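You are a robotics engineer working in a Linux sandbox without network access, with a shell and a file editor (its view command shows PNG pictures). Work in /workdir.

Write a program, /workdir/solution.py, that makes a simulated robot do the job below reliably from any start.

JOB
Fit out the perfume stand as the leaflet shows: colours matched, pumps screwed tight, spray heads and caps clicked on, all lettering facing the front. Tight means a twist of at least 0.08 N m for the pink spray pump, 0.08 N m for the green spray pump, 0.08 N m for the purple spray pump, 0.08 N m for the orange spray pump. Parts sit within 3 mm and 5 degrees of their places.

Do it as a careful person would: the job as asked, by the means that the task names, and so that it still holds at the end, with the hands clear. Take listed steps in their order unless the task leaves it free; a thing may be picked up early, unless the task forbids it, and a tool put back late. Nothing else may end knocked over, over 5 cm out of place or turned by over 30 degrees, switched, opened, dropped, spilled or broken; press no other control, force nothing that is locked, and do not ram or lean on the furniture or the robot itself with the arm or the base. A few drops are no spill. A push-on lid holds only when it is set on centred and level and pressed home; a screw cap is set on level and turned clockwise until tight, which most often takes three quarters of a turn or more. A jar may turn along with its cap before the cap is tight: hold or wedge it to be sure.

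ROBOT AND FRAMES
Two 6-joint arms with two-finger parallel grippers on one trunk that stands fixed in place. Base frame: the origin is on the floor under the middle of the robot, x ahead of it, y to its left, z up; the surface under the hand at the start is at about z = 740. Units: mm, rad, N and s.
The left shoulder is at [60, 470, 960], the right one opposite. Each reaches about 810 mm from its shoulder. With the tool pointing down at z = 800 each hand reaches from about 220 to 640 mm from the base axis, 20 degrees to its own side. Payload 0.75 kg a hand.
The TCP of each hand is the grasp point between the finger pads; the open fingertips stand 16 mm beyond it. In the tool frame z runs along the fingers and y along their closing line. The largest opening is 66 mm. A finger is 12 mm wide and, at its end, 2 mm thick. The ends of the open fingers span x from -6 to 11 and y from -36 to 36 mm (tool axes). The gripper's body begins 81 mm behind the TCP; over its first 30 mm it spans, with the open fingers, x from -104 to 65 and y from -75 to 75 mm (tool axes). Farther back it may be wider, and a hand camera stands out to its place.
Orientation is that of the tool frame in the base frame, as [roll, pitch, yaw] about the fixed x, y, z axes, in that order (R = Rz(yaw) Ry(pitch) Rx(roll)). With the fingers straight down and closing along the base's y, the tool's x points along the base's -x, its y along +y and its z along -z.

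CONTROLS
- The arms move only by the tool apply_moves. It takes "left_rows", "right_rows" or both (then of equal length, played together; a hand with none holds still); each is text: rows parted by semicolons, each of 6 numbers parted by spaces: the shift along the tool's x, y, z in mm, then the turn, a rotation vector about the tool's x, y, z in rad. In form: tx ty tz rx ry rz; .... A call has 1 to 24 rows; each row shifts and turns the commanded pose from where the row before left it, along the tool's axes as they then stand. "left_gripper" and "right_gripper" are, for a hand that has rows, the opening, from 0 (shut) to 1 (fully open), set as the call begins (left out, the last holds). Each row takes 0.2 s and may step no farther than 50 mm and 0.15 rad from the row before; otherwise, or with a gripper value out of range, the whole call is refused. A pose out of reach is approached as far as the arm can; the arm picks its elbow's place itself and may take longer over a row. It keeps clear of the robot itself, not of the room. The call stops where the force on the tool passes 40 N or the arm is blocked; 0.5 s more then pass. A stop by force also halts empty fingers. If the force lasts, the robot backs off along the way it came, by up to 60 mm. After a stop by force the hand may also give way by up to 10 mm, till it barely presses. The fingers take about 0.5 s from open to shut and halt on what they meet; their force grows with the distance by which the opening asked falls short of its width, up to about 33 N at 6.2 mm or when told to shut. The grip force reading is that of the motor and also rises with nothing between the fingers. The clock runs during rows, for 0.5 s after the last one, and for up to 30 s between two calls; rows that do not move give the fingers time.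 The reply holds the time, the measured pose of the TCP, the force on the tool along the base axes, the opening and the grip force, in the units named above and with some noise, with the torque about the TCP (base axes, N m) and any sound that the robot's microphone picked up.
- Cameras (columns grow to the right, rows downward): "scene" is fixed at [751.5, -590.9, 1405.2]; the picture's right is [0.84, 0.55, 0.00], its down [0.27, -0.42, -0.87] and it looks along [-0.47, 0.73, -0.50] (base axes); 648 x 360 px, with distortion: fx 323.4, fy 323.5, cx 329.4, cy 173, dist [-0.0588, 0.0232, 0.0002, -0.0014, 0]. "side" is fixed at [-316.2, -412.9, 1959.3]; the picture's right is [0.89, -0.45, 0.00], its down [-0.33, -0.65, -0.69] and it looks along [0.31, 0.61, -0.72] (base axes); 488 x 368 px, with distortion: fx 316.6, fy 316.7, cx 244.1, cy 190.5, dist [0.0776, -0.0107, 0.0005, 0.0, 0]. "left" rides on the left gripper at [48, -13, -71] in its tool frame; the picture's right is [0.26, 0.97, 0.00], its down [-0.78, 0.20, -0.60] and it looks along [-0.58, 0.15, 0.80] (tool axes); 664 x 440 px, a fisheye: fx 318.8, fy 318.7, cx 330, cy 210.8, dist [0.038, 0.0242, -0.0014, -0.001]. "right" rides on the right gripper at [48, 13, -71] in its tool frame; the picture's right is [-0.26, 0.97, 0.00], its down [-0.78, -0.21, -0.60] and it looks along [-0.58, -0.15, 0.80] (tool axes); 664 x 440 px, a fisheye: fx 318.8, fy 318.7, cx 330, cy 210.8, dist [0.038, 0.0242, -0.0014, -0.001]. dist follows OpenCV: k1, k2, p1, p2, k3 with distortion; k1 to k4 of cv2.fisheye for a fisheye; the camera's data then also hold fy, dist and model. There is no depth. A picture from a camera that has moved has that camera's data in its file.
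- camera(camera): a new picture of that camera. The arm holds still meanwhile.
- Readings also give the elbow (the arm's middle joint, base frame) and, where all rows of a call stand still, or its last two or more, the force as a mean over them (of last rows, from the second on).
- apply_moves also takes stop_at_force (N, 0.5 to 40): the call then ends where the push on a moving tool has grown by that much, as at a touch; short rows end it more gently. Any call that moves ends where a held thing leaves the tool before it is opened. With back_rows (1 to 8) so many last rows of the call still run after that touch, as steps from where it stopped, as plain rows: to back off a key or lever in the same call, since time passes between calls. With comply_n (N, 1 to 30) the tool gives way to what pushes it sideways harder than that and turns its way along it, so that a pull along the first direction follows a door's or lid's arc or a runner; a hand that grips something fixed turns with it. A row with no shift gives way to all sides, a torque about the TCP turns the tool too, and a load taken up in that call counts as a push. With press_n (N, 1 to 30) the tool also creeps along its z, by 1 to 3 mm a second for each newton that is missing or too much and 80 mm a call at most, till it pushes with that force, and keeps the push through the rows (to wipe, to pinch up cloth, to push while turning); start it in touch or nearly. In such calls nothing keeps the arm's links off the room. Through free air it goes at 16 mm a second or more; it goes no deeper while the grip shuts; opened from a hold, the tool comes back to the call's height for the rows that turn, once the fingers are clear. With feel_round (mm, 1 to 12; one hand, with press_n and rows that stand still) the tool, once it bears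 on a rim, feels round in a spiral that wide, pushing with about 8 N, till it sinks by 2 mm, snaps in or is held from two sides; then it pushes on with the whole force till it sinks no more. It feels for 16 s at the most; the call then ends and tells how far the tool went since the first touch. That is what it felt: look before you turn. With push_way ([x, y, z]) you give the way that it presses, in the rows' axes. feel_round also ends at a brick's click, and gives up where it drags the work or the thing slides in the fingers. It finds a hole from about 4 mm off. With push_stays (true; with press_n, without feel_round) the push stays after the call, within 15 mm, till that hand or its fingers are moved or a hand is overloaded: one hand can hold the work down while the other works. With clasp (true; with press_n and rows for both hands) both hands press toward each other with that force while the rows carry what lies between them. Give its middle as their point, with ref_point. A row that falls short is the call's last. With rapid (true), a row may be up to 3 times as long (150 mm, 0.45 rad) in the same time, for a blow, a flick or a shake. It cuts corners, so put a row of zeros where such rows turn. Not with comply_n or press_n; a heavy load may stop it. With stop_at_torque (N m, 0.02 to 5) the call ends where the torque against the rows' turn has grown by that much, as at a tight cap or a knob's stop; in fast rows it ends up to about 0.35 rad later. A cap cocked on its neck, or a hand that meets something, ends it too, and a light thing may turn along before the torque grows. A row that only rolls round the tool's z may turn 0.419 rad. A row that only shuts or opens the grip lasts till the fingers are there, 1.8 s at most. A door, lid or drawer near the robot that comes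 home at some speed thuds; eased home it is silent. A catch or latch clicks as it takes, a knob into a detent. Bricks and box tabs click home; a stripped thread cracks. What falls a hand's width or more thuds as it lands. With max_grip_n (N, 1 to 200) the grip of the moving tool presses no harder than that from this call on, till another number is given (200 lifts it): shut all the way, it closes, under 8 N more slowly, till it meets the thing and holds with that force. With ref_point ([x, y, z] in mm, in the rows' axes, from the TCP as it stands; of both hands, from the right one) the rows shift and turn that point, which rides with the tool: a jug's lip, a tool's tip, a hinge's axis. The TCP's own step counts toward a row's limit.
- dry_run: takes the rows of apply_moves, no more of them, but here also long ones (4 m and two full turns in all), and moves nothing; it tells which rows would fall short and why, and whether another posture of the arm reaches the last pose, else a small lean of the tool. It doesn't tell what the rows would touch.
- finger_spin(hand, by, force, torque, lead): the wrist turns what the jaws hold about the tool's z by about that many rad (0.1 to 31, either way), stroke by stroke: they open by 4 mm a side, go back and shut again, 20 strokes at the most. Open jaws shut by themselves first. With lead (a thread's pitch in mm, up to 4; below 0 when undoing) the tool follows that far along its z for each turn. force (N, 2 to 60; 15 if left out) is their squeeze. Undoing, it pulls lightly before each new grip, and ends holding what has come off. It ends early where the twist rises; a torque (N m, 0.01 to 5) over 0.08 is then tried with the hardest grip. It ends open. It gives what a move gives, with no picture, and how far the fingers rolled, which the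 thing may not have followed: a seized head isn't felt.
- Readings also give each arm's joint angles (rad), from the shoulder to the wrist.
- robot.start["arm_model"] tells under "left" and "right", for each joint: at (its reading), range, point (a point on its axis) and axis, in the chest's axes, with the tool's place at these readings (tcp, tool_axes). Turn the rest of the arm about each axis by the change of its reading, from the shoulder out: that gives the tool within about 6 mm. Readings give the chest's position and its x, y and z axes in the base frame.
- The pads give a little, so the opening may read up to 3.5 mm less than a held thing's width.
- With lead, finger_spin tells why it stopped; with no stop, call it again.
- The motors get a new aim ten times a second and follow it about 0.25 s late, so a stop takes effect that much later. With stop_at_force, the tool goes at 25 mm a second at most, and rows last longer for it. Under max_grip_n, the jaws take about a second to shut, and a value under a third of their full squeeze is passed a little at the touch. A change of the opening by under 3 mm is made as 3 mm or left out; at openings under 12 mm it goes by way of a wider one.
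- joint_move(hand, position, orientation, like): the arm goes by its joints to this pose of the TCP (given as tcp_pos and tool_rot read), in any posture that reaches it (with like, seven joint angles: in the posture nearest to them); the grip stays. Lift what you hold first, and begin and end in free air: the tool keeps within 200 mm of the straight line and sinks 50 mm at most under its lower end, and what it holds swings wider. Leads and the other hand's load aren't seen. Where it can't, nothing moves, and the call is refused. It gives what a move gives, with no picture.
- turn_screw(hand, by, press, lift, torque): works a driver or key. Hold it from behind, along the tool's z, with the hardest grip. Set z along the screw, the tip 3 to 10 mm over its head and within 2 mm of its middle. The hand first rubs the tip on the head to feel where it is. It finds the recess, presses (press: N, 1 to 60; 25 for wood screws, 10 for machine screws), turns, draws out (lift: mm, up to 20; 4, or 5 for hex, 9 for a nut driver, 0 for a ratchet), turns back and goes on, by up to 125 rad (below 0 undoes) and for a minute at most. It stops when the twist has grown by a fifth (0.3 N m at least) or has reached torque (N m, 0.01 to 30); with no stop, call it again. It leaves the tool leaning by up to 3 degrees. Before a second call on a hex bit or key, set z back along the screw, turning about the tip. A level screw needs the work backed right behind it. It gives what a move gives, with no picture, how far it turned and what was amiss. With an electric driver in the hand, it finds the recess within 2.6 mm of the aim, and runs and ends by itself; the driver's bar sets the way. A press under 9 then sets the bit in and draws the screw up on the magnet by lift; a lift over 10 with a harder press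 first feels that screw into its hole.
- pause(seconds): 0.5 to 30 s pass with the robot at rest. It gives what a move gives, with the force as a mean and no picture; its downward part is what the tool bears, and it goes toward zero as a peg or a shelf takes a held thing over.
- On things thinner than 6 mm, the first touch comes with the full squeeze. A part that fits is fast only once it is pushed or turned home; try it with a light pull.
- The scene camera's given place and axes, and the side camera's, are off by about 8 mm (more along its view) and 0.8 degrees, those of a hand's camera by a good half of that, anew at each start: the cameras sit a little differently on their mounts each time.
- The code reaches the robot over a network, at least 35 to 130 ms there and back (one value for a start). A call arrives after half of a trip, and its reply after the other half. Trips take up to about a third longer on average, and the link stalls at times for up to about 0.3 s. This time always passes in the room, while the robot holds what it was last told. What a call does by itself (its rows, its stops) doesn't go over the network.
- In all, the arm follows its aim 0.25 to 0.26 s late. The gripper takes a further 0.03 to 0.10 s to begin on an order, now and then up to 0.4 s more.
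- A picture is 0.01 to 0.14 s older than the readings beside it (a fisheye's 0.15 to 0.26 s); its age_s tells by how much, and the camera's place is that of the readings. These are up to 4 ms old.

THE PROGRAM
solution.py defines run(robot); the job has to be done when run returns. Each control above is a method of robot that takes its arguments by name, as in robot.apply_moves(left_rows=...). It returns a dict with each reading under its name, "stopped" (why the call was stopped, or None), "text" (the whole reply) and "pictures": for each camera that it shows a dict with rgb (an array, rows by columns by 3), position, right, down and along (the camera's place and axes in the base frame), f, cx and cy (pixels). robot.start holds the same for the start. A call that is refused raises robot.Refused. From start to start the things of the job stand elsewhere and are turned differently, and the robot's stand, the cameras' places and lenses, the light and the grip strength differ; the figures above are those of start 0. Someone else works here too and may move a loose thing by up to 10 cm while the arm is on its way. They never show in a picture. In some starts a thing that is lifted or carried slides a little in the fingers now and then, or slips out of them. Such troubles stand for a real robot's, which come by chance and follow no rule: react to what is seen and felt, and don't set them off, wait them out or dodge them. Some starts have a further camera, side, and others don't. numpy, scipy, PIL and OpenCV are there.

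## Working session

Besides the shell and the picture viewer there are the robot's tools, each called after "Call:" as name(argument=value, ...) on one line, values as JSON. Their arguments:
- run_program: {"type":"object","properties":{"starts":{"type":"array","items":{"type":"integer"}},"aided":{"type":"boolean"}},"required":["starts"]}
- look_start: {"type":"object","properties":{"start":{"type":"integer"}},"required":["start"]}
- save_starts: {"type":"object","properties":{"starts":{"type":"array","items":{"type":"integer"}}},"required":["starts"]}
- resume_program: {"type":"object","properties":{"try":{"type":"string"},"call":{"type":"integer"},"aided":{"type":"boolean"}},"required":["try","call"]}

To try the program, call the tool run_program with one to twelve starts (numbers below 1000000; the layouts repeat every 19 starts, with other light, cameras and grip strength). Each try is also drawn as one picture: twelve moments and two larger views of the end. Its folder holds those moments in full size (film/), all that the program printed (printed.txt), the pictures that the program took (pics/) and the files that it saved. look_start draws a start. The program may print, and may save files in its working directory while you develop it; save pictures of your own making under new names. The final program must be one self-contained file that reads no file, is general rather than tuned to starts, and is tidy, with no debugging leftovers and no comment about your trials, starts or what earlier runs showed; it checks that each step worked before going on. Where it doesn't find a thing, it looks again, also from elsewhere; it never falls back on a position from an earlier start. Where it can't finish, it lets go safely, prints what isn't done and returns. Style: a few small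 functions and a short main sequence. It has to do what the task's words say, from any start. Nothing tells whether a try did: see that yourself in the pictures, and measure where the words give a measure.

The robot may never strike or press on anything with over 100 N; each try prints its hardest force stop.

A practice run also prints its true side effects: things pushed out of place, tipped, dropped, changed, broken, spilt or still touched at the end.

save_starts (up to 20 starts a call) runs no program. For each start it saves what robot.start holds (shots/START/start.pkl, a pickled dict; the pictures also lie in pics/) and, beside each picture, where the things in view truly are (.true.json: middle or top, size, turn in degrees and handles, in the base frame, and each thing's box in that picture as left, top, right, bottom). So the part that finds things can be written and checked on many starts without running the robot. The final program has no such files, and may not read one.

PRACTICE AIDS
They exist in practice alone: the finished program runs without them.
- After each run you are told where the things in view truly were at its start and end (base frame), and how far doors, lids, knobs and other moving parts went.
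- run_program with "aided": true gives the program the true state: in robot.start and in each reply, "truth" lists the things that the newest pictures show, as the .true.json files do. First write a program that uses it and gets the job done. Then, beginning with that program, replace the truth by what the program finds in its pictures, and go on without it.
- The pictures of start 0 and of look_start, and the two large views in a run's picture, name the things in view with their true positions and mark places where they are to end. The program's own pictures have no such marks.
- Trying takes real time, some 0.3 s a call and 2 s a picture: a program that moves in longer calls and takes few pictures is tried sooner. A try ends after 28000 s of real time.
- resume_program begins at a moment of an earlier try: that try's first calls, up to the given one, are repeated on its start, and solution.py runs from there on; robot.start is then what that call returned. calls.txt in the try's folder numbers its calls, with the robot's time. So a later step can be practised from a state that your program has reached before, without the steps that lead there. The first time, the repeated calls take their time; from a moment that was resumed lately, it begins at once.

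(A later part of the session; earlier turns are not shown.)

```bash
cd /workdir && cat src/a_geom.py src/b_arm.py src/c_view.py
```

```text
"""Fits out the perfume stand: bottles, pumps, spray heads, caps and the name plate."""
import collections
import copy
import itertools

import cv2
import numpy as np
from scipy.spatial import ConvexHull, cKDTree
from scipy.spatial.transform import Rotation

inv, norm, rad = np.linalg.inv, np.linalg.norm, np.radians
X, Y, Z = np.eye(3)


# ---------------------------------------------------------------- geometry

def frame(turn=(0, 0, 0), at=(0, 0, 0)):
    """A 4 x 4 pose from a rotation (vector or matrix) and a position."""
    turn, pose = np.asarray(turn, float), np.eye(4)
    pose[:3, :3] = turn if turn.ndim == 2 else cv2.Rodrigues(turn)[0]
    pose[:3, 3] = at
    return pose


def shift(x=0, y=0, z=0):
    return frame(at=(x, y, z))


def turn_of(pose):
    return Rotation.from_matrix(pose[:3, :3]).as_rotvec()


def carry(pose, points):
    return np.asarray(points, float) @ pose[:3, :3].T + pose[:3, 3]


def unit(v):
    return v / (norm(v, axis=-1, keepdims=True) + 1e-12)


def wrap(angle):
    return (angle + np.pi) % (2 * np.pi) - np.pi


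def yaw_of(pose):
    return np.arctan2(pose[1, 0], pose[0, 0])


def between(a, b, share):
    """The pose that lies this share of the way from a to b."""
    pose = a @ frame(share * turn_of(inv(a) @ b))
    pose[:3, 3] = a[:3, 3] + share * (b[:3, 3] - a[:3, 3])
    return pose


# ---------------------------------------------------------------- arm kinematics

UPPER, CRANK, FOREARM, HAND = 300.0, 59.55, 300.0, 199.8
LOWEST = np.array([-2.9, -1.7, 0.42, -2.9, 0.2, -2.95])
HIGHEST = np.array([2.9, 1.17, 3.0, 2.9, 2.12, 2.95])


def forward(shoulder, q):
    return (frame(q[0] * Z, shoulder) @ frame(q[1] * Y) @ frame(q[2] * Y, (CRANK, 0, UPPER))
            @ frame(q[3] * Z) @ frame(q[4] * Y, (0, 0, FOREARM)) @ frame(q[5] * Z) @ shift(z=HAND))


def inverse(shoulder, poses):
    """Joint angles (elbow up, wrist bent down) for one or many tool poses; NaN where out of reach."""
    axes = poses[..., :3, :3]
    x, y, z = np.moveaxis(poses[..., :3, 3] - HAND * axes[..., 2] - shoulder, -1, 0)
    out, link, crank = np.hypot(x, y), np.hypot(UPPER, CRANK), np.arctan2(CRANK, UPPER)
    with np.errstate(invalid='ignore'):
        bend = np.arccos((out ** 2 + z ** 2 - link ** 2 - FOREARM ** 2) / (2 * link * FOREARM))
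    waist = np.arctan2(y, x)
    lean = np.arctan2(out, z) - np.arctan2(FOREARM * np.sin(bend), link + FOREARM * np.cos(bend))
    cw, sw, cp, sp = np.cos(waist), np.sin(waist), np.cos(lean + bend), np.sin(lean + bend)
    forearm = np.stack([np.stack([cw * cp, sw * cp, -sp], -1), np.stack([-sw, cw, 0 * cw], -1),
                        np.stack([cw * sp, sw * sp, cp], -1)], -2)
    w = forearm @ axes
    return np.stack([waist, lean - crank, bend + crank, np.arctan2(w[..., 1, 2], w[..., 0, 2]),
                     np.arccos(np.clip(w[..., 2, 2], -1, 1)), np.arctan2(w[..., 2, 1], -w[..., 2, 0])], -1)


# ---------------------------------------------------------------- one arm

OPEN = 66.0
FRICTION = np.array([2.1, 18.5, 6.6, 4.0, 3.6, 3.0]) / 1000
STIFFNESS = np.array([43, 265, 227, 78, 37, 10.4]) * 1000
STILL = '0 0 0 0 0 0'


class Trouble(Exception):
    """A step did not work out."""


class NoWay(Trouble):
    """No free path was found, and nothing has moved."""


class Blocked(Trouble):
    """The hand was kept from a place."""


def within_limits(q, margin=0.0):
    return ((q > LOWEST + margin) & (q < HIGHEST - margin)).all(-1)


def read_pose(reply, side):
    return frame(Rotation.from_euler('xyz', reply[side + '_tool_rot']).as_matrix(), reply[side + '_tcp_pos'])


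def joint_path(stops):
    """Joint angles, one set for each row, that lead through the stops."""
    path = []
    for start, end in zip(stops, stops[1:]):
        count = int(np.ceil(max(abs(end - start) / [0.07, 0.06, 0.08, 0.12, 0.12, 0.13]) - 1e-6))
        path += [start + (end - start) * (i + 1) / count for i in range(count)]
    return np.array(path or stops[-1:])


class Arm:
    """Moves a hand in true coordinates. Its errors are those of the joints, the base, the camera and the lens."""

    def __init__(self, robot, side):
        start = robot.start
        self.robot, self.side, self.sign = robot, side, 1 if side == 'left' else -1
        self.shoulder = np.add(start['chest position'], start['arm_model'][side]['point'][1])
        picture = start['pictures'][side]
        axes = Rotation.from_matrix(np.column_stack([picture[k] for k in ('right', 'down', 'along')]))
        self.drawn_mount = inv(read_pose(start, side)) @ frame(axes.as_matrix(), picture['position'])
        self.errors, self.white, self.snaps = np.zeros(16), np.ones(3), 0
        self.read(start)
        self.aim = self.joints

    def read(self, reply):
        self.reply, self.snaps = reply, self.snaps + ('snap' in reply['text'].partition('heard')[2])
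        self.joints = inverse(self.shoulder, read_pose(reply, self.side))
        self.opening = reply[self.side + '_opening']

    def tool(self, joints=None, errors=None):
        errors = self.errors if errors is None else errors
        return forward(self.shoulder + errors[6:9], (self.joints if joints is None else joints) + errors[:6])

    def mount(self, errors=None):
        errors = self.errors if errors is None else errors
        return self.drawn_mount @ frame(errors[12:15], errors[9:12])

    def solve(self, poses):
        return inverse(self.shoulder + self.errors[6:9], poses) - self.errors[:6]

    def reaches(self, poses, margin=0.0):
        return within_limits(self.solve(poses), margin)

    def lag(self, joints):
        """How far each joint's aim must lead it to overcome friction, and the sag under gravity."""
        spread = (norm(carry(self.tool(joints), -100 * Z)[:2] - self.shoulder[:2]) - 450) / 100
        shoulder = np.eye(6)[1] * spread / 1000
        return FRICTION + 3.4 * shoulder, -4.5 * shoulder

    def preload(self, joints, force):
        """How far each joint's aim must lead it for the fingertips to push down with this force."""
        heights = [carry(self.tool(joints + 1e-4 * nudge), 10 * Z)[2] for nudge in np.eye(7, 6)]
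        return force * (heights[6] - np.array(heights[:6])) / 1e-4 / STIFFNESS

    def play(self, rows, **options):
        for first in range(0, len(rows), 24):
            self.read(self.robot.apply_moves(**{self.side + '_rows': ';'.join(rows[first:first + 24])}, **options))
            if self.reply['stopped']:
                self.aim = self.joints
                raise Blocked('the %s arm was %s' % (self.side, self.reply['stopped']))

    def send(self, aims, rest=0, **options):
        """Sets the joints' aims one after the other, as rows."""
        pose, rows = forward(self.shoulder, self.aim), []
        for self.aim in aims:
            goal = forward(self.shoulder, self.aim)
            count = int(max(norm(goal[:3, 3] - pose[:3, 3]) / 48, norm(turn_of(inv(pose) @ goal)) / 0.145)) + 1
            for left in range(count, 0, -1):
                step = inv(pose) @ between(pose, goal, 1 / left)
                rows.append(' '.join('%.5f' % v for v in (*step[:3, 3], *turn_of(step))))
                pose = pose @ step
        self.play(rows + [STILL] * rest, **options)

    def outcome(self, aims):
        """Where friction leaves the joints after these aims."""
        joints = self.joints
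        for aim in aims:
            band, sag = self.lag(joints)
            joints = np.clip(joints, aim - sag - band, aim - sag + band)
        return joints

    def drive(self, aims, rest=0, **options):
        """Sends aims, and learns from where the joints come to rest how far the true aim has strayed."""
        begin, expected = self.joints, self.outcome(aims)
        self.send(aims, rest, **options)
        band, sag = self.lag(self.joints)
        lead = np.where(abs(self.joints - begin) > 0.002, self.aim - expected, self.aim - self.joints) - sag
        self.aim = self.joints + sag + np.clip(lead, -band, band)

    def lead(self, path):
        """The aims that take the joints along a path against their friction."""
        band, sag = self.lag(self.joints)
        last, slack, aims = self.joints, np.clip((self.aim - self.joints - sag) / band, -1, 1), []
        for q in path:
            moves = abs(q - last) > 0.0008
            slack, last = np.where(moves, np.sign(q - last), slack), np.where(moves, q, last)
            band, sag = self.lag(q)
            aims.append(last + sag + slack * band)
        return aims

    def follow(self, path, rest=0, **options):
        self.drive(self.lead(path), rest, **options)

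    def straight(self, goal, step):
        here = self.tool()
        count = int(max(norm(goal[:3, 3] - here[:3, 3]) / step, norm(turn_of(inv(here) @ goal)) / 0.1)) + 1
        path = self.solve(np.array([between(here, goal, (i + 1) / count) for i in range(count)]))
        if not within_limits(path, -0.06).all():
            raise NoWay('the %s hand cannot reach there' % self.side)
        return path

    def line(self, goal, step=12.0, **options):
        self.follow(self.straight(goal, step), **options)

    def glide(self, point, spot):
        """Lowers a point of the tool to a spot, with rows that do not turn: those are the most exact. Gives the miss."""
        aimed, here = forward(self.shoulder, self.aim), carry(self.tool(), point)
        way, move, aims = np.r_[spot[:2], min(spot[2], here[2] - 0.2)] - here, np.zeros(3), []
        for share in np.linspace(0, 1, int(norm(way) / 4) + 2)[1:]:
            for _ in range(20):
                aim = inverse(self.shoulder, shift(*move) @ aimed)
                if np.isnan(aim).any():
                    raise NoWay('the %s hand cannot reach there' % self.side)
                move = move + 0.7 * (here + share * way - carry(self.tool(self.outcome(aims + [aim])), point))
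            aims.append(aim)
        self.drive(aims)
        note('glide', move, carry(self.tool(), point) - spot)
        return carry(self.tool(), point) - spot

    def descend(self, goal, point, tolerance):
        """Comes down to a pose, and exactly so with one point of the tool. A slight slant keeps the elbow turning one way."""
        wrist = carry(goal, -HAND * Z) - self.shoulder
        slant = Z + 0.12 * np.sign(wrist[2]) * unit(wrist * [1, 1, 0])
        self.line(shift(*17 * slant) @ goal)
        note('lead', carry(self.tool(), point) - carry(goal, point))
        for height in (8, 0, -0.5):
            miss = self.glide(point, carry(goal, point) + height * slant)
            if norm(miss) > 5.5:
                raise Blocked('the %s hand did not get to its place' % self.side)
            if not height and norm(miss[:2]) < tolerance and miss[2] < 1.5:
                break

    def push(self, height, force):
        """Goes straight down towards a height and ends with a downward force. Gives the height that is left."""
        aims = self.lead(self.straight(shift(z=min(height - self.tool()[2, 3], -1)) @ self.tool(), 3))
        self.send(aims + [aims[-1] + self.preload(self.joints, share * force)
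                          for share in np.linspace(0, 1, int(force / 4) + 2)[1:]], 1)
        note('push', force, self.tool()[2, 3] - height, self.reply[self.side + '_contact_force'], self.snaps)
        return self.tool()[2, 3] - height

    def roll(self, angle, step, sink=0.0, **options):
        """Turns the last joint alone. Gives the twist that it is left with."""
        count = int(abs(angle) / step) + 1
        self.aim = inverse(self.shoulder, forward(self.shoulder, self.aim) @ frame(angle * Z, sink * Z))
        self.play(['0 0 %.4f 0 0 %.5f' % (sink / count, angle / count)] * count, **options)
        return self.reply[self.side + '_wrist_torque'][2]

    def relax(self):
        """Takes the load off the joints without moving them."""
        self.send(np.linspace(self.aim, self.joints + self.lag(self.joints)[1], 3)[1:])

    def grip(self, width, rest=3, **options):
        self.send([], rest, **{self.side + '_gripper': min(width / OPEN, 1)}, **options)


# ---------------------------------------------------------------- pictures

TABLE, STAND_TOP = 740.0, 770.0
FINGER = np.array([[(x, y, z) for x in xs for y in ys] for xs, ys, z in (
    ((-1.2, 8.5), (-0.2, 2), 15.8), ((-22, 20.5), (5.7, 26.5), -42), ((-26, 29), (6.5, 32), -50),
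    ((-26, 30), (7, 35), -62), ((-20, 26), (8, 38), -81))])


def fingers(opening):
    """The corners of both fingers' cross sections, from the tip back, in the tool frame."""
    return (FINGER + opening / 2 * Y) * np.array([[1, 1, 1], [1, -1, 1]])[:, None, None]


def sample(image, pixels):
    flat = pixels.reshape(-1, pixels.shape[-2], 2).astype(np.float32)
    out = cv2.remap(image, flat[..., 0], flat[..., 1], cv2.INTER_LINEAR)
    return out.reshape(pixels.shape[:-1] + image.shape[2:])


class View:
    """A picture from a hand's camera."""

    def __init__(self, arm, picture=None):
        picture = picture or arm.robot.camera(camera=arm.side)['pictures'][arm.side]
        self.arm, self.joints, self.opening = arm, arm.joints, arm.opening
        self.focal, self.centre = np.array([picture['f'], picture['fy']]), np.array([picture['cx'], picture['cy']])
        self.bend = np.r_[picture['dist'][::-1], 1]
        self.image = cv2.GaussianBlur(picture['rgb'].astype(np.float32), (0, 0), 0.7)
        self.labels, self.load = {}, []
        self.place()

    def place(self):
        """Works out where the camera was and which pixels the fingers leave free."""
        self.eye = self.arm.tool(self.joints) @ self.arm.mount()
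        free = np.zeros(self.image.shape[:2], np.uint8)
        free[3:-3, 3:-3] = 1
        for finger in carry(inv(self.arm.mount()), fingers(self.opening)):
            for a, b in zip(finger, finger[1:]):
                sections = [self.lens(a + share * (b - a)) for share in np.linspace(0, 1, 5)]
                for pair in zip(sections, sections[1:]):
                    cv2.fillConvexPoly(free, cv2.convexHull(np.vstack(pair).round().astype(np.int32)), 0)
        self.free = cv2.erode(free, np.ones((5, 5))).astype(np.float32)

    def paint(self, mask, solids, value, grow=0):
        """Draws convex solids into a mask."""
        for corners in solids:
            seen = carry(inv(self.eye), corners)
            if (seen[:, 2] > 0.2 * norm(seen, axis=1)).all():
                hull = cv2.convexHull((self.lens(seen) * 8).round().astype(np.int32))
                cv2.fillConvexPoly(mask, hull, value, shift=3)
                if grow:
                    cv2.polylines(mask, [hull], True, value, 2 * grow, shift=3)
        return mask

    def past(self, solids):
        """This view without the pixels that the solids cover."""
        view = copy.copy(self)
        view.free = self.paint(self.free.copy(), solids, 0, 3)
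        return view

    def lens(self, points, zoom=None):
        off = np.hypot(points[..., 0], points[..., 1]) + 1e-9
        angle = np.minimum(np.arctan2(off, points[..., 2]), 1.6)
        scale = angle * np.polyval(self.bend, angle ** 2) / off * (1 + (self.arm.errors[15] if zoom is None else zoom))
        return points[..., :2] * scale[..., None] * self.focal + self.centre

    def project(self, points):
        return self.lens(carry(inv(self.eye), points))

    def ray(self, pixels):
        flat = (np.asarray(pixels, float) - self.centre) / self.focal / (1 + self.arm.errors[15])
        angle = size = norm(flat, axis=-1, keepdims=True) + 1e-9
        for _ in range(8):
            angle = size / np.polyval(self.bend, angle ** 2)
        return np.concatenate([flat / size * np.sin(angle), np.cos(angle)], -1) @ self.eye[:3, :3].T

    def labels_at(self, pixels):
        if not self.labels:
            self.labels['all'] = labels_of(self.image, self.arm.white)
        column, row = np.moveaxis(np.clip(pixels + 0.5, 0, np.subtract(self.free.shape[::-1], 1)).astype(int), -1, 0)
        return np.where(self.free[row, column] > 0, self.labels['all'][row, column], LABEL['hidden'])

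    def from_above(self, grid):
        """The picture and its free pixels at a grid of points."""
        pixels = self.project(grid)
        return sample(self.image, pixels), sample(self.free, pixels) > 0.99


def level_grid(xs, ys, z):
    return np.stack(np.meshgrid(xs, ys, [z], indexing='ij'), -1)[:, :, 0]


def least_squares(residuals, sigma, scale, rounds=3, start=None):
    """Robust Gauss-Newton fit of values expected near zero. Gives the values and their covariance."""
    x = np.zeros(len(sigma)) if start is None else start / sigma
    for _ in range(rounds):
        miss = residuals(x * sigma)
        slope = np.array([residuals((x + 1e-4 * e) * sigma) - miss for e in np.eye(len(x))]) / 1e-4
        change = np.zeros(len(x))
        for _ in range(4):
            weighted = slope / (1 + ((miss + change @ slope) / scale) ** 2)
            normal = weighted @ slope.T + np.eye(len(x))
            change = -np.linalg.solve(normal, weighted @ miss + x)
        x = x + change
    return x * sigma, inv(normal) * np.outer(sigma, sigma)


class Edges:
    """Where a picture shows the edges on which given points of a model should lie."""

    def __init__(self, view, pose, points, tangents, strength, reach, free=None):
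        pixels = view.project(carry(pose, points))
        along = unit(view.project(carry(pose, points + 0.05 * tangents)) - pixels)
        self.view, self.points, self.normals = view, points, along[:, ::-1] * [-1, 1]
        offsets = np.arange(-reach - 2.5, reach + 2.6, 0.5)
        lines = pixels[:, None] + offsets[:, None] * self.normals[:, None]
        profile = sum(sample(view.image, lines + side * along[:, None]) for side in (-1.2, 0, 1.2)) / 3
        power, offsets = strength(profile), offsets[4:-4]
        peaks = np.where((power[:, 1:-1] >= power[:, 2:]) & (power[:, 1:-1] >= power[:, :-2]), power[:, 1:-1], 0)
        best = np.argmax(peaks * np.exp(-0.8 * (offsets[1:-1] / reach) ** 2), 1)
        a, b, c = (power[np.arange(len(best)), best + i] for i in range(3))
        self.offsets = offsets[best + 1] + 0.25 * np.clip((a - c) / (a - 2 * b + c - 1e-9), -1, 1)
        self.found = pixels + self.offsets[:, None] * self.normals
        self.free = sample(view.free if free is None else free, np.stack([pixels, self.found], 1)).min(1) > 0.99
        self.weights = np.clip((peaks[np.arange(len(best)), best] - 0.04) / 0.12, 0, 1) * self.free

    def misses(self, in_camera, zoom=None):
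        return ((self.view.lens(carry(in_camera, self.points), zoom) - self.found) * self.normals).sum(1) * self.weights

    def hits(self):
        return (abs(self.offsets) < 1) & (self.weights > 0.4)


def in_sight(edges):
    return sum(marks.free.sum() for marks in edges)


def share_found(edges, least=1):
    """Of the model's points that are in sight, the share that lies on edges."""
    return sum(marks.hits().sum() for marks in edges) / max(in_sight(edges), least)


def contrast(profile):
    """The step in brightness and in hue across each place of the profiles, relative to the brightness there."""
    inner, outer = profile[:, 2:-6], profile[:, 6:-2]
    step = (outer - inner) / ((outer + inner).mean(2, keepdims=True) / 2 + 15)
    return step.mean(2), norm(step - step.mean(2, keepdims=True), axis=2)


def any_edge(profile):
    bright, hue = contrast(profile)
    return np.hypot(0.7 * bright, 2 * hue)


def fit(match, pose, sigma, reaches, axes=None):
    """Moves a model onto its edges. Sigma holds the leeway: turns, then shifts, along the axes of a given pose."""
    axes = shift(*pose[:3, 3]) if axes is None else axes

    def moved(x):
        return axes @ frame(x[:3], x[3:]) @ inv(axes) @ pose

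    x, sigma = np.zeros(6), np.array(sigma, float)
    for reach in reaches:
        edges = match(moved(x), reach)
        x, spread = least_squares(lambda x: np.concatenate([e.misses(inv(e.view.eye) @ moved(x)) for e in edges]),
                                  sigma, max(reach / 5, 0.5), 1, x)
    return moved(x), match(moved(x), 2), np.sqrt(np.diag(spread))
```

```bash
cd /workdir && cat src/d_stand.py src/e_parts.py
```

```text
# ---------------------------------------------------------------- the stand and the calibration on it

POCKETS = np.array([((i - 1.5) * 57, 11, 0) for i in range(4)])
SLOT = np.array([0, -29, 0])


def segments(corners, counts):
    """Points and tangents along a chain of corners."""
    corners = np.array(corners, float)
    lines = [(a + (b - a) * np.arange(1, n + 1)[:, None] / (n + 1), np.tile(unit(b - a), (n, 1)))
             for a, b, n in zip(corners, corners[1:], counts)]
    return np.concatenate(lines, 1)


def rectangle(centre, x, y, z, counts):
    return segments(centre + np.array([(-x, -y, z), (x, -y, z), (x, y, z), (-x, y, z), (-x, -y, z)]), counts * 2)


RIM = rectangle(0, 120, 42.5, 0, (40, 14))
HOLES = np.concatenate([rectangle(p, 16.5, 16.5, -1.1, (8, 8)) for p in POCKETS]
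                       + [rectangle(SLOT, 60.4, 1.6, -0.6, (24, 1))], 1)


def hole_edge(profile):
    return np.maximum(contrast(profile)[0], 0)


def stand_edges(views):
    return lambda pose, reach: [Edges(view, pose, *lines, strength, reach) for view in views
                                for lines, strength in ((RIM, any_edge), (HOLES, hole_edge))]


def stand_guesses(view, centre, span, yaws):
    """Likely poses of the stand, from its dark holes and its grey top in the picture seen from above."""
    xs, ys = (c + np.arange(-span - 135, span + 136, 3.0) for c in centre[:2])
    image, free = view.from_above(level_grid(xs, ys, STAND_TOP))
    free = free.astype(np.float32)
    light = np.log(image.mean(2) + 10)
    dark = (cv2.GaussianBlur(light * free, (0, 0), 6) / (cv2.GaussianBlur(free, (0, 0), 6) + 1e-3) - light)
    warm = (image[..., 0] - image[..., 2]) / (image.max(2) + 5)
    grey = np.median(warm[free > 0]) - 0.08 - warm if free.any() else warm
    guesses = []
    for yaw in yaws:
        x, y, _ = np.moveaxis(carry(frame(-yaw * Z), level_grid(*[np.arange(-135, 136, 3.0)] * 2, 0)), -1, 0)
        top = (abs(x) < 120) & (abs(y) < 42.5)
        holes = top & ((abs((x + 114) % 57 - 28.5) < 16.5) & (abs(y - 11) < 16.5) | (abs(x) < 60) & (abs(y + 29) < 3))
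        pattern = np.where(holes, 1, top * -holes.sum() / (top & ~holes).sum())
        outline = np.where(top, 1, -2.0 * ((abs(x) < 130) & (abs(y) < 52)))
        score = sum(cv2.matchTemplate(np.clip(seen, -top_value, top_value) * free, wanted.astype(np.float32), cv2.TM_CCORR)
                    for seen, top_value, wanted in ((dark, 0.5, pattern), (2 * grey, 0.1, outline)))
        i, j = np.unravel_index(score.argmax(), score.shape)
        guesses.append((score.max(), frame(yaw * Z, (xs[i + 45], ys[j + 45], STAND_TOP))))
    return [pose for _, pose in sorted(guesses, key=lambda guess: -guess[0])]


def spot_stand(view, near=None):
    """The stand as one picture shows it, with its edges, or None."""
    guesses = (stand_guesses(view, (400, 20), 260, rad(np.arange(0, 360, 6)))[:6] if near is None else
               stand_guesses(view, near[:3, 3], 45, yaw_of(near) + rad(np.arange(-9, 10, 3)))[:2])
    fits = [fit(stand_edges([view]), guess, [0.05] * 3 + [15] * 3, (8, 6, 4, 3, 2, 2)) for guess in guesses]
    pose, (rim, holes), _ = max(fits, key=lambda found: sum(edges.hits().sum() for edges in found[1]))
    if holes.hits().sum() > max(70, 0.6 * holes.free.sum()) and rim.hits().sum() > max(30, 0.5 * rim.free.sum()):
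        return pose, (rim, holes)


def finger_edges(view):
    """The outline of the open fingers, which ties the camera to the tool."""
    outline = segments([(-23.1, 6.04, -45), (-1.16, -0.19, 15.75), (8.5, -0.19, 15.75)], (24, 3))
    outline = np.concatenate([outline, segments([(8.5, 1.99, 15.8), (15.1, 15.4, -16)], [16])], 1)
    points = np.vstack([(outline[0] + view.opening / 2 * Y) * (1, side, 1) for side in (1, -1)])
    tangents = np.vstack([outline[1] * (side, 1, side) for side in (1, -1)])
    tool, everywhere = view.arm.tool(view.joints), np.ones_like(view.free)
    first = Edges(view, tool, points, tangents, any_edge, 2, everywhere)
    shifts = np.array(list(itertools.product(np.arange(-9, 9.1), np.arange(-9, 9.1), np.arange(-16, 16.1, 2))))
    pixels = view.lens(carry(inv(view.arm.mount()), points) + shifts[:, None])
    light = np.log(cv2.GaussianBlur(view.image.mean(2), (0, 0), 1.5) + 10)
    score = abs(sample(light, pixels + 2.5 * first.normals) - sample(light, pixels - 2.5 * first.normals)).clip(0, 0.5).sum(1)
    guess = shift(*view.eye[:3, :3] @ shifts[score.argmax()]) @ tool
    return fit(lambda pose, reach: [Edges(view, pose, points, tangents, any_edge, reach, everywhere)],
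               guess, [0.008] * 3 + [3] * 3, (5, 4, 3, 2))[1][0]


ERROR_SIZES = np.r_[rad([1, 1, 1, 2.5, 2.5, 2.5]), 1, 1, 4, 6, 6, 8, rad([0.6] * 3), 0.006]


def calibrate(arms, stand, stand_marks, finger_marks):
    """Finds the arms' errors and the stand's pose that explain all the edges. Gives that pose."""
    def placed(x):
        return frame((yaw_of(stand) + x[-1]) * Z, (*stand[:2, 3] + x[-3:-1], STAND_TOP))

    def misses(x):
        errors = dict(zip(arms, x[:-3].reshape(len(arms), -1)))
        out = []
        for edges in stand_marks + finger_marks:
            arm = edges.view.arm
            thing = inv(arm.tool(edges.view.joints, errors[arm])) @ placed(x) if edges in stand_marks else np.eye(4)
            out.append(edges.misses(inv(arm.mount(errors[arm])) @ thing, errors[arm][15]))
        return np.concatenate(out) / 2

    sigma = np.r_[np.tile(ERROR_SIZES, len(arms)), 50, 50, 0.3]
    x = np.r_[np.concatenate([arm.errors for arm in arms]), 0, 0, 0]
    for scale in (20, 3, 0.4):
        x = least_squares(misses, sigma, scale, 2, x)[0]
    for arm, errors in zip(arms, x[:-3].reshape(len(arms), -1)):
        arm.errors = errors
    return placed(x)


# ---------------------------------------------------------------- the parts and how they look

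COLOURS = ('pink', 'green', 'purple', 'orange')
ROUND = ('pump', 'head', 'cap')
RING = np.column_stack([f(np.arange(32) * np.pi / 16) for f in (np.cos, np.sin, np.zeros_like)])


def drum(radius, low, high, bevel=0.0):
    return np.vstack([r * RING + z * Z for r, z in ((radius - bevel, low), (radius, low + bevel),
                                                    (radius, high - bevel), (radius - bevel, high))])


def block(x, y, low, high, bevel=0.0):
    half, signs = np.array([x, y, (high - low) / 2]), np.array(list(itertools.product((-1, 1), repeat=3)))
    return np.vstack([signs * (half - bevel * (1 - axis)) for axis in np.eye(3)]) + (low + high) / 2 * Z


# Convex pieces of each kind of part, and whether they are painted. The front is towards -y.
PIECES = {
    'bottle': [(block(15.9, 15.9, 0, 58.2, 1.3), True), (drum(7.5, 58.2, 70, 0.8), False)],
    'pump': [(drum(12.3, 0, 2), True), (drum(9.6, 2, 14.8, 0.7), True), (drum(5, 14.8, 17.8), True),
             (drum(1.9, 17.8, 27, 0.3), False), (drum(3.2, -11, 0), False), (drum(1.5, -48, -11), False)],
    'head': [(drum(6.2, 0, 14.2, 0.5), True)],
    'cap': [(drum(13.1, 0, 39.4, 1.0), True)],
    'plate': [(block(60, 1.5, 0, 22), True)],
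}


def outlines(view, pose, pieces, spacing=3.0):
    """Points and tangents on each piece's outline that no other piece hides, and the outlines in pixels."""
    eye = carry(inv(pose), view.eye[:3, 3])
    chains, polygons = [], []
    for corners, _ in pieces:
        ahead = unit(corners.mean(0) - eye)
        across = unit(np.cross(ahead, (0.6, 0.7, 0.1)))
        flat = (corners - eye) @ np.array([across, np.cross(ahead, across)]).T / ((corners - eye) @ ahead)[:, None]
        hull = cv2.convexHull((flat * 320).astype(np.float32), clockwise=True, returnPoints=False)[:, 0]
        loop = np.r_[hull, hull[0]]
        length = np.r_[0, np.cumsum(norm(np.diff(flat[loop], axis=0), axis=1))] * 320
        at = np.linspace(0, length[-1], int(length[-1] / spacing) + 6, endpoint=False)
        side = np.searchsorted(length, at, 'right') - 1
        edges = corners[loop[side + 1]] - corners[loop[side]]
        points = corners[loop[side]] + edges * ((at - length[side]) / np.diff(length)[side])[:, None]
        chains.append((points, unit(edges)))
        polygons.append(view.project(carry(pose, points)).astype(np.float32))
    seen = []
    for i, (points, tangents) in enumerate(chains):
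        keep = np.ones(len(points), bool)
        for j, (corners, painted) in enumerate(pieces):
            low, high = corners[:, 2].min(), corners[:, 2].max()
            behind = (eye[2] > high) if pieces[i][0][:, 2].mean() > high else (eye[2] < low)
            if j != i and not (behind and painted != pieces[i][1]):
                keep &= np.array([cv2.pointPolygonTest(polygons[j], tuple(map(float, p)), True) < -1.5 for p in polygons[i]])
        seen.append((points[keep], tangents[keep]))
    return seen, polygons


# Name, range of hue, least saturation and least brightness. Later lines overrule earlier ones.
TINTS = (('glare', 0, 360, -1, 240), ('wood', 24, 60, 0.13, 0), ('gold', 35, 56, 0.43, 0), ('pink', 315, 365, 0.24, 0),
         ('green', 85, 170, 0.24, 0), ('purple', 245, 298, 0.24, 0), ('orange', 5, 23, 0.42, 0), ('orange', 5, 31, 0.62, 0),
         ('orange', 5, 35, 0.43, 215))
LABEL = {name: i for i, name in enumerate([*COLOURS, 'gold', 'wood', 'grey', 'glare', 'hidden'])}


def labels_of(colours, white):
    """Sorts pixels by hue and saturation."""
    hue, saturation, value = np.moveaxis(cv2.cvtColor((colours / white).astype(np.float32), cv2.COLOR_RGB2HSV), -1, 0)
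    labels, brightness = np.full(hue.shape, LABEL['grey'], np.uint8), colours.max(-1)
    saturation[saturation * value < 7] = 0
    for name, low, high, least, dimmest in TINTS:
        labels[((hue - low) % 360 < high - low) & (saturation > least) & (brightness > dimmest)] = LABEL[name]
    return labels


def white_of(views, stand):
    """The colour that the grey top of the stand has in these pictures."""
    grid = carry(stand, level_grid(np.arange(-115, 115, 3), np.r_[-38, -35, -22, -18, -14, -10, 34, 38], 0))
    colours = np.vstack([image[free] for image, free in (view.from_above(grid) for view in views)])
    return np.median(colours / colours.mean(1, keepdims=True), 0)


def paint_edge(view, colour, painted):
    def strength(profile):
        labels = labels_of(profile, view.arm.white)
        own, other = labels == LABEL[colour], (labels < LABEL['wood']) & (labels != LABEL[colour])
        inside, outside = own[:, :-8] | own[:, 2:-6], own[:, 8:]
        gate = np.where(outside, 0.1, np.where(inside, 1, 0.3)) if painted else np.where(own[:, :-8], 0.1, 0.6)
        return np.minimum(any_edge(profile), 0.25 + 0.2 * any_edge(profile)) * gate * ~other[:, :-8]
    return strength


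def part_edges(views, colour, *models):
    return lambda pose, reach: [Edges(view, pose, points, tangents, paint_edge(view, colour, painted), reach)
                                for view in views for pieces in models
                                for (points, tangents), (_, painted) in zip(outlines(view, pose, pieces)[0], pieces)
                                if len(points)]


def patch(xs, zs, y):
    return np.array([(x, y, z) for x in xs for z in zs])


def disc(radius):
    return np.vstack([RING[::4] * 0.2, RING[::2] * 0.5, RING[1::2] * 0.75, RING]) * radius


# What tells apart the poses of a part that have the same outline: the step from one such pose to the next and
# their number; then the place, facing and size of the mark (a label, an opening or lettering), and its contrast.
Mark = collections.namedtuple('Mark', 'step count points facing size contrast')
MARKS = {'bottle': Mark(frame(np.pi / 2 * Z), 4, patch(np.linspace(-9, 9, 6), [23, 26, 29, 41, 45, 49], -15.9), -Y, 20, 0),
         'pump': Mark(np.eye(4), 1, disc(9), -Z, 0, 1),
         'head': Mark(frame(np.pi * X, 14.2 * Z), 2, disc(4), -Z, 8, 0.1),
         'cap': Mark(frame(np.pi * X, 39.4 * Z), 2, disc(10), -Z, 20, 0.14),
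         'plate': Mark(frame(np.pi * Z), 2, patch(np.linspace(-45, 45, 46), [11.5, 13, 14.5], -1.5), -Y, 8, 0.1)}


class Part:
    """A loose part. Its pose is None until it has been seen."""

    def __init__(self, kind, colour):
        self.kind, self.colour, self.name = kind, colour, '%s %s' % (colour, kind)
        self.pieces, self.mark, self.pose, self.fitted = PIECES[kind], MARKS[kind], None, False
        self.corners = np.vstack([corners for corners, _ in self.pieces])
        self.top = [(block(60, 1.5, 9, 22), True)] if kind == 'plate' else self.pieces[:4]
        self.body = np.vstack([corners for corners, painted in self.top if painted])
        self.evidence, self.inspected, self.last, self.handle = np.zeros(self.mark.count), False, None, None
        self.searches, self.mishaps, self.moves, self.turned, self.tight = 0, 0, 0, 0.0, False

    def done(self):
        return self.fitted and (self.tight or self.kind != 'pump')

    def solids(self):
        return [] if self.pose is None else [carry(self.pose, corners) for corners, _ in self.pieces]

    def middle(self):
        return carry(self.pose, self.body.mean(0))

    def alike(self):
        return [self.pose @ np.linalg.matrix_power(self.mark.step, k) for k in range(self.mark.count)]
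```

```bash
cd /workdir && cat src/f_find.py src/g_plan.py
```

```text
# ---------------------------------------------------------------- finding parts

WORKSPACE = np.array([(170, -560, TABLE + 2), (760, 600, TABLE + 84)])
TRAY_TOP, RACK_TOP, VOXEL = 748.0, 801.0, 4.0


def votes(views, points):
    """For each label and point, in how many pictures the point falls on that label."""
    counts = np.zeros((len(LABEL), len(points)), np.float32)
    for view in views:
        counts[view.labels_at(view.project(points)), np.arange(len(points))] += 1
    return counts


def nearest_views(views, point, count=10):
    """The closest of the pictures that show a point."""
    seeing = [view for view in views if view.labels_at(view.project(point)) != LABEL['hidden']]
    return sorted(seeing, key=lambda view: norm(view.eye[:3, 3] - point))[:count]


def outside(solids, points):
    """How far points lie outside the nearest of some convex solids."""
    faces = [ConvexHull(corners).equations for corners in solids]
    return np.min([(points @ face[:, :3].T + face[:, 3]).max(1) for face in faces], 0, initial=99)


def voxels(low, high, step):
    return np.stack(np.meshgrid(*[np.arange(a, b, step) for a, b in zip(low, high)]), -1).reshape(-1, 3)


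def trust_for(colour):
    """How much each label says about a colour. Glare and other colours may merely hide it."""
    return np.array([{colour: 1, 'wood': 1, 'grey': 1, 'hidden': 0}.get(name, 0.4) for name in LABEL])


def coloured(counts, colour):
    return counts[LABEL[colour]] > 0.45 * trust_for(colour) @ counts + 0.6


def clumps(points, radius, count):
    """The middles of the largest heaps of points, seen from above."""
    middles = []
    while len(points) > 2 and len(middles) < count:
        tree = cKDTree(points[:, :2])
        near, far = (tree.query_ball_point(points[:, :2], r, return_length=True) for r in (radius, 2 * radius))
        densest = points[np.argmax(near - 0.3 * far)]
        heap = norm(points[:, :2] - densest[:2], axis=1) < 1.3 * radius
        middles.append(points[heap].mean(0))
        points = points[norm(points[:, :2] - middles[-1][:2], axis=1) > 1.5 * radius]
    return middles


def postures(kind):
    """The ways in which a part may stand or lie, with the heights of its origin, leaving out those that look alike."""
    standing = {'bottle': range(0, 90, 15), 'plate': range(0, 180, 3)}.get(kind, [0])
    lying = {'pump': range(0, 360, 20), 'plate': []}.get(kind, range(0, 180, 15))
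    floors = np.array([TABLE, TRAY_TOP, STAND_TOP])
    tipped = frame(rad(99 if kind == 'pump' else 90) * X)
    radius = -carry(tipped, PIECES[kind][0][0])[:, 2].min()
    return ([(frame(rad(yaw) * Z), [RACK_TOP] if kind == 'pump' else floors) for yaw in standing]
            + [(frame(rad(yaw) * Z) @ tipped, floors + radius) for yaw in lying])


def likeness(views, part, pose, body, moves=np.zeros((1, 3))):
    """For each move of a pose: how much more of the part's colour lies just inside its outline than just outside."""
    total, weight = np.zeros(len(moves)), np.zeros(len(moves))
    colour = np.array([{part.colour: 1, 'glare': 0.4}.get(name, 0) for name in LABEL])
    trust = trust_for(part.colour)
    body, middle = carry(pose, body), carry(pose, body.mean(0))
    for view in views:
        hull = cv2.convexHull(view.project(body).astype(np.float32))[:, 0]
        loop = np.vstack([hull, hull[:1]])
        length = np.r_[0, np.cumsum(norm(np.diff(loop, axis=0), axis=1))]
        rim = np.column_stack([np.interp(np.arange(36) * length[-1] / 36, length, side) for side in loop.T])
        out = unit(np.roll(rim, -1, 0) - np.roll(rim, 1, 0))[:, ::-1] * [1, -1]
        rim = rim + (view.project(middle + moves) - view.project(middle))[:, None]
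        for gap in np.array([1, 1.5]) + np.array([0.1, 0.3]) * cv2.contourArea(hull) / length[-1]:
            inner, outer = view.labels_at(rim - gap * out), view.labels_at(rim + gap * out)
            seen = trust[inner] * (outer != LABEL['hidden'])
            total, weight = total + (seen * (colour[inner] - colour[outer])).sum(1), weight + seen.sum(1)
    return total / (weight + 20)


def guesses(views, part, points):
    """For each heap of coloured points, the pose in which a part looks most like it. The best comes first."""
    found, size = [], np.ptp(part.body, axis=0).max()
    span = np.linspace(-1, 1, 9) * min(4 + size / 5, 16)
    for middle in clumps(points, size / 2, 10):
        near, tries = nearest_views(views, middle, 8), []
        for turn, heights in postures(part.kind):
            pose = shift(*(middle - carry(turn, part.body.mean(0)))[:2], heights[0]) @ turn
            moves = np.array(list(itertools.product(span, span, np.subtract(heights, heights[0]))))
            scores = likeness(near, part, pose, part.body, moves)
            tries.append((scores.max(), shift(*moves[scores.argmax()]) @ pose))
        found.append(max(tries, key=lambda guess: guess[0]))
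    return [pose for _, pose in sorted(found, key=lambda guess: -guess[0])]


def top_faces(part, pose):
    """A bottle's upper face. It keeps its colour in pictures in which the sides mirror the table."""
    heights = part.body @ pose[2, :3].round()
    return [part.body[heights > heights.max() - 2]] if part.kind == 'bottle' else []


def resemblance(views, part, pose):
    """Above 1 where the pictures clearly show a part at a pose."""
    least = 0.27 if part.kind == 'plate' else 0.42
    return max(likeness(views, part, pose, body)[0] for body in [part.body] + top_faces(part, pose)) / least


def refine(views, part, pose, reaches=(10, 7, 5, 3, 2, 2)):
    """Fits a part's outline to the pictures. Gives the pose and the number of points that then lie on edges."""
    tilt, pieces = (0.002, part.top) if abs(pose[2, 2]) > 0.99 else (0.08 if part.kind == 'pump' else 0.01, part.pieces)
    models = [pieces] + [[(face, True), pieces[1]] for face in top_faces(part, pose)]
    pose, edges, _ = fit(part_edges(views, part.colour, *models), pose, [tilt, tilt, 0.12, 4, 4, 1.5], reaches,
                         shift(*carry(pose, part.body.mean(0))))
    return pose, sum(marks.hits().sum() for marks in edges)


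def reversals(part, pose):
    """The poses of a lying part that only its unpainted pieces tell apart."""
    turns = {'bottle': 2, 'pump': 18}.get(part.kind, 1) if pose[2, 2] < 0.5 else 1
    middle = shift(*carry(pose, part.body.mean(0)))
    return [middle @ frame(2 * np.pi * i / turns * Z) @ inv(middle) @ pose for i in range(turns)]


def recognise(views, part, points):
    """Gives a part the pose at which the pictures show it, or None."""
    part.pose = None
    for guess in guesses(views, part, points)[:2]:
        near = nearest_views(views, carry(guess, part.body.mean(0)), 8)
        pose = max((refine(near[:5], part, pose, (8, 5, 3)) for pose in reversals(part, guess)), key=lambda found: found[1])[0]
        pose = refine(near, part, pose)[0]
        DBG.append((part.name, round(resemblance(near, part, pose), 2), len(near)))
        if resemblance(near, part, pose) > 1:
            part.pose, part.searches = pose, 0
            part.evidence = expectation(part)
            return


def mark_shows(view, part, pose):
    """From -1 to 1: how surely a picture shows a part's mark where this pose has it."""
    points = carry(pose, part.mark.points)
    towards = view.eye[:3, 3] - points.mean(0)
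    facing = unit(towards) @ pose[:3, :3] @ part.mark.facing
    pixels = view.project(points)
    labels = view.labels_at(pixels)
    if facing < 0.2 or (labels == LABEL['hidden']).mean() > 0.1:
        return 0
    weight, own = min(facing * part.mark.size * 27 / norm(towards), 1) ** 2, labels == LABEL[part.colour]
    if part.kind == 'bottle':
        label = part.mark.points[:, 2] > 35
        return weight * own[~label].mean() ** 2 * (1 - 2 * own[label].mean())
    light = np.log(sample(view.image, pixels[None])[0].mean(1) + 10)
    plane = np.c_[part.mark.points, np.ones(len(points))]
    mottling = np.std(light - plane @ np.linalg.lstsq(plane, light, rcond=None)[0])
    DBG.append((part.name, round(facing, 2), round(weight, 2), round(own.mean(), 2), round(mottling, 3)))
    return weight * (own.mean() > 0.35) * np.clip(2 * mottling / part.mark.contrast - 2, -1, 1)


def in_front(view, part, solids):
    """Those solids that may hide a part in a picture."""
    return [solid for solid in solids if norm(solid.mean(0) - view.eye[:3, 3]) < norm(part.middle() - view.eye[:3, 3])]


def turn_right_way(views, part, others):
    """Adds what the pictures tell about a part's mark, and takes the likeliest look-alike pose. Tells if that is another."""
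    for view in views:
        clear = view.past(in_front(view, part, others))
        part.evidence += [mark_shows(clear, part, pose) for pose in part.alike()]
    best = np.argmax(part.evidence + 0.01 * (np.arange(part.mark.count) == 0))
    part.pose, part.evidence = part.alike()[best], np.roll(part.evidence, -best)
    return best > 0


def expectation(part):
    """Before a mark is seen: standing parts are likely upright, and a plate likely faces the robot."""
    return np.array([-pose[:3, :3] @ part.mark.facing @ {'plate': X, 'bottle': 0 * X}.get(part.kind, Z) for pose in part.alike()]) / 2


def find_parts(views, parts, known, low=WORKSPACE[0], high=WORKSPACE[1]):
    """Looks for parts, the largest first. Known are the solids that they cannot be in, by colour."""
    points = voxels(np.maximum(low, WORKSPACE[0]), np.minimum(high, WORKSPACE[1]), VOXEL)
    counts = votes(views, points)
    for colour in {part.colour for part in parts}:
        left, taken = points[coloured(counts, colour)], list(known.get(colour, []))
        left = left[outside(known[None], left) > 3]
        for part in sorted((part for part in parts if part.colour == colour), key=lambda part: -ConvexHull(part.body).volume):
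            clear = [view.past(taken) for view in views]
            left = left[coloured(votes(clear, left), colour)]
            recognise(clear, part, left)
            taken += part.solids()


def find_leaflet(views):
    """The leaflet as a flight of solids. Its dark print lies on a plane that leans away from the robot."""
    points = voxels((380, -520, TABLE + 30), (900, 620, TABLE + 290), 6.0)
    seen, dark = np.zeros((2, len(points)))
    for view in views:
        light, pixels = view.image.mean(2), view.project(points)
        ink = light < 0.7 * cv2.morphologyEx(light, cv2.MORPH_CLOSE, np.ones((25, 25)))
        column, row = np.clip(pixels + 0.5, 0, np.subtract(light.shape[::-1], 1)).astype(int).T
        seen, dark = seen + view.free[row, column], dark + view.free[row, column] * ink[row, column]
    points = points[(dark > 0.7 * seen + 1) & (points[:, 2] > TABLE + 85)]
    planes = [frame(rad(yaw) * Z, TABLE * Z) @ frame(rad(20) * Y) for yaw in range(-30, 31)]
    depths = [np.sort(carry(inv(plane), points)[:, 0]) for plane in planes]
    crowds = np.array([np.searchsorted(d, d + 8) - np.searchsorted(d, d - 8) for d in depths])
    if not crowds.size or crowds.max() < 30:
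        return []
    i, j = np.unravel_index(crowds.argmax(), crowds.shape)
    local = carry(inv(planes[i]), points)
    print_on = np.sort(local[abs(local[:, 0] - depths[i][j]) < 8, 1])
    first = np.argmax(np.searchsorted(print_on, print_on + 410) - np.arange(len(print_on)))
    side = print_on[(print_on >= print_on[first]) & (print_on < print_on[first] + 410)]
    foot = frame(yaw_of(planes[i]) * Z) @ shift(depths[i][j] / np.cos(rad(20)), (side[0] + side[-1]) / 2)
    DBG.append((crowds.max(), len(points), side[-1] - side[0]))
    half = 235 - (side[-1] - side[0] - 380) / 2
    return [carry(foot, block(70 - 0.18 * z, half, TABLE, TABLE + z + 15) + (64 + 0.18 * z) * X) for z in range(0, 300, 15)]


def bare_table(views):
    """Spots with room round them where the pictures show the bare table."""
    grid = level_grid(np.arange(200, 700, 5.0), np.arange(-450, 551, 5.0), TABLE)
    seen, bare = np.zeros((2, *grid.shape[:2]))
    for view in views:
        labels, light = view.labels_at(view.project(grid)), view.from_above(grid)[0].mean(2)
        bare += np.isin(labels, [LABEL['wood'], LABEL['glare']]) & (light > 0.6 * np.percentile(view.image.mean(2), 85))
        seen += labels != LABEL['hidden']
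    spare = 5 * cv2.distanceTransform(np.pad(bare > 0.5 * seen + 0.5, 1).astype(np.uint8), cv2.DIST_L2, 5)[1:-1, 1:-1]
    spots = []
    for point in sorted(grid[spare > 28], key=lambda point: abs(point[1])):
        if all(norm(point - other) > 35 + abs(point[1]) / 5 for other in spots):
            spots.append(point)
    return spots


# ---------------------------------------------------------------- room to move, and the choice of grasps

CELL, MAP_CORNER, MAP_SIZE = 2.0, np.array([-100, -900]), (550, 900)
BASE_PLATE = block(140, 800, TABLE, 833) + 38 * X
PAD = 2.0
BODY = np.array([(x, y, z) for z, xs, ys in (
    (-60, (30, 48, 66), (-30, 0, 30)), (-81, (-35, -13, 8, 30), np.linspace(-75, 75, 8)), (-84, (-104, -81, -58), (-27, 0, 27)),
    (-111, (-35, 30), (-75, 75)), (-135, (-104, -70), (-27, 27)), (-150, (-45, 0, 45), (-45, 0, 45)), (-200, (-50, 0, 50), (-50, 0, 50)))
    for x in xs for y in ys])

# Where a part is held: height on it, depth beyond the tool point, width, spare room a side, force, and extra cost.
Handle = collections.namedtuple('Handle', 'height depth width spare force cost')
HANDLES = {'bottle': [Handle(46, 5, 32, 6, 25, 0)],
           'pump': [Handle(10.3, 10, 19.2, 6, 25, 0)] + [Handle(height, 12, 3, 4, 15, 4) for height in (-20, -32, -43)],
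           'head': [Handle(8.5, 10, 12.4, 5, 25, 0), Handle(8.5, 13, 12.4, 5, 25, 2)],
           'cap': [Handle(26, 5, 26, 4, 20, 0)],
           'plate': [Handle(18, 10.5, 3, 6, 25, 0)]}


def cells(points):
    return (np.asarray(points)[..., :2] - MAP_CORNER) / CELL


def finger_points(opening):
    """Points all over both fingers, in the tool frame."""
    corners = fingers(opening)
    corners[..., 1] = np.clip(corners[..., 1], -opening / 2 - 27, opening / 2 + 27)
    shares = np.array([0, 0.08, 0.17, 0.3, 0.45, 0.65, 0.85])[:, None, None, None]
    sections = np.concatenate([corners[:, 0] + shares * (corners[:, 1] - corners[:, 0]), corners[:, 1:].swapaxes(0, 1)])
    weights = np.array([[(1 - a) * (1 - b), (1 - a) * b, a * (1 - b), a * b] for a in np.linspace(0, 1, 4) for b in (0, 0.5, 1)])
    return (weights @ sections).reshape(-1, 3)


class Room:
    """Height maps of the things on the table, widened by margins."""

    def __init__(self, floor, solids):
        heights = np.full(MAP_SIZE, floor, np.float32)
        for corners in sorted(solids, key=lambda corners: corners[:, 2].max()):
            hull = cv2.convexHull((cells(corners)[:, ::-1] * 8).round().astype(np.int32))
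            cv2.fillConvexPoly(heights, hull, float(corners[:, 2].max()), shift=3)
        self.tight, self.easy, self.wide = (
            cv2.dilate(np.maximum(heights, floor + more), cv2.getStructuringElement(cv2.MORPH_ELLIPSE, (size, size)))
            for size, more in ((3, 0), (7, 0), (15, 15)))
        self.narrow = cv2.erode(heights, cv2.getStructuringElement(cv2.MORPH_ELLIPSE, (3, 3)))

    @staticmethod
    def gap(heights, poses, points):
        """For each pose, how far its points stay above a height map."""
        spots = points @ poses[..., :3, :3].swapaxes(-1, -2) + poses[..., None, :3, 3]
        i, j = np.moveaxis(np.clip(cells(spots) + 0.5, 0, np.subtract(MAP_SIZE, 1)).astype(int), -1, 0)
        return (spots[..., 2] - heights[i, j]).min(-1)

    def headroom(self, poses, opening, load=None, close=False):
        """How far the hand and its load could sink and still travel safely, or at least pass close by."""
        points = np.vstack([finger_points(opening)[::2], BODY] + ([] if load is None else [load]))
        return self.gap(self.easy, poses, points) - 5 if close else self.gap(self.wide, poses, points) - 15


def route(arm, goal, room, opening, load=None):
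    """A joint path to a pose that keeps clear of everything, by rising and pulling in at its ends if need be."""
    ends = np.array([arm.tool(), goal])
    turns = [[q for rise, pull in ((0, 0), (25, 0), (60, 0), (30, 30), (110, 0), (60, 70), (110, 50), (160, 100), (160, 200))
              for q in [arm.solve(shift(*rise * Z + pull * unit((arm.shoulder - end[:3, 3]) * [1, 1, 0])) @ end)]
              if within_limits(q, -0.05) or not rise] for end in ends]
    ways = [np.array([arm.joints, a, b, turns[1][0]]) for a, b in itertools.product(*turns) if within_limits(turns[1][0], -0.05)]
    ways.sort(key=lambda stops: abs(np.diff(stops, axis=0)).max(1).sum())
    for close in (False, True):
        least = min(room.headroom(ends, opening, load, close).min(), 0) - 1
        for path in map(joint_path, ways):
            steps = np.vstack([np.linspace(a, b, 4)[1:] for a, b in zip([arm.joints, *path], path)])
            if all(room.headroom(arm.tool(q), opening, load, close) >= least for q in steps):
                return path
    raise NoWay('the %s hand finds no free way' % arm.side)


def grasps_of(kind, handle):
    """Tool poses in the part's frame, from above and leaning about the closing line, and their extra costs."""
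    spins = rad({'bottle': (0, 90, 180, 270), 'plate': (0, 180)}.get(kind, (90, 270)))
    leans = rad(np.r_[0, np.outer([5, 10, 15, 20, 30, 40, 50, 60, 75, 90, 100, 110, 125], [1, -1]).ravel()])
    grasps = [(frame(spin * Z, (aside, 0, handle.height + 2.5 * abs(np.sin(lean)) * (kind == 'pump')))
               @ frame((np.pi + lean) * Y) @ shift(-PAD, 0, -handle.depth),
               handle.cost + abs(aside) / 30 + abs(lean) + 2 * lean ** 2 * (kind in ROUND))
              for spin in spins for lean in leans for aside in ((0, 20, -20) if kind == 'plate' else [0])]
    return tuple(map(np.array, zip(*grasps)))


def hand_costs(arms, tools, room, opening, level, lift):
    """For each arm and tool pose, how awkward it is to come down to it. Infinite where that cannot be done."""
    costs = np.full((len(arms), len(tools)), np.inf)
    usable = np.flatnonzero((abs(tools[:, 2, 1]) < 0.2) & (tools[:, 2, 2] < -0.35))
    usable = usable[np.any([arm.reaches(tools[usable], 0.03) for arm in arms], 0)]
    if not len(usable):
        return costs
    tools, tips = tools[usable], finger_points(opening)
    free = ((room.gap(room.narrow, tools, tips) > 0.5) & (room.gap(room.wide, tools, BODY) > 4)
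            & ((tools[:, 2, :3] @ tips.T).min(1) + tools[:, 2, 3] > level))
    cost = 2 * np.arccos(-tools[:, 2, 2].clip(-1, 1)) + 8 * abs(tools[:, 2, 1])
    cost += 1.5 * (room.gap(room.easy, tools, tips) < 0.5) + 10 * (room.gap(room.tight, tools, tips) < 0.5)
    hovers = tools.copy()
    hovers[:, 2, 3] += np.maximum(-room.headroom(tools, opening), lift)
    for row, arm in zip(costs, arms):
        joints = np.array([arm.solve(tools), arm.solve(hovers)])
        margins = np.minimum(joints - LOWEST, HIGHEST - joints).min(0)
        strain = (np.clip(1 - margins / 0.35, 0, 1) ** 2).sum(1) + 0.1 * abs(joints[0, :, 5])
        strain += 2 * np.clip(1.3 - joints[0, :, 2], 0, 1) ** 2
        row[usable] = np.where(free & (margins > 0.03).all(1), cost + 2 * strain, np.inf)
    return costs


def first_leg(costs, start, goal, rests):
    """The hand and grasp (as an index) and the place to carry a part to: the goal, else a rest on the way to it."""
    places, table, here, rest_table = [goal], costs(goal)[None], costs(start), None
    best = np.inf, None, None
    for _ in range(4):
        i, grasp = np.unravel_index(np.argmin(table + here), table.shape)
        if table[i, grasp] + here[grasp] < best[0]:
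            best = table[i, grasp] + here[grasp], grasp, places[i]
        if best[0] < 8 or not rests:
            break
        rest_table = np.array([costs(place) for place in rests]) if rest_table is None else rest_table
        places, table = rests, rest_table + (rest_table + table.min(0)).min(1, keepdims=True) + 4
    note('plan', round(best[0], 1))
    return best[1:]
```

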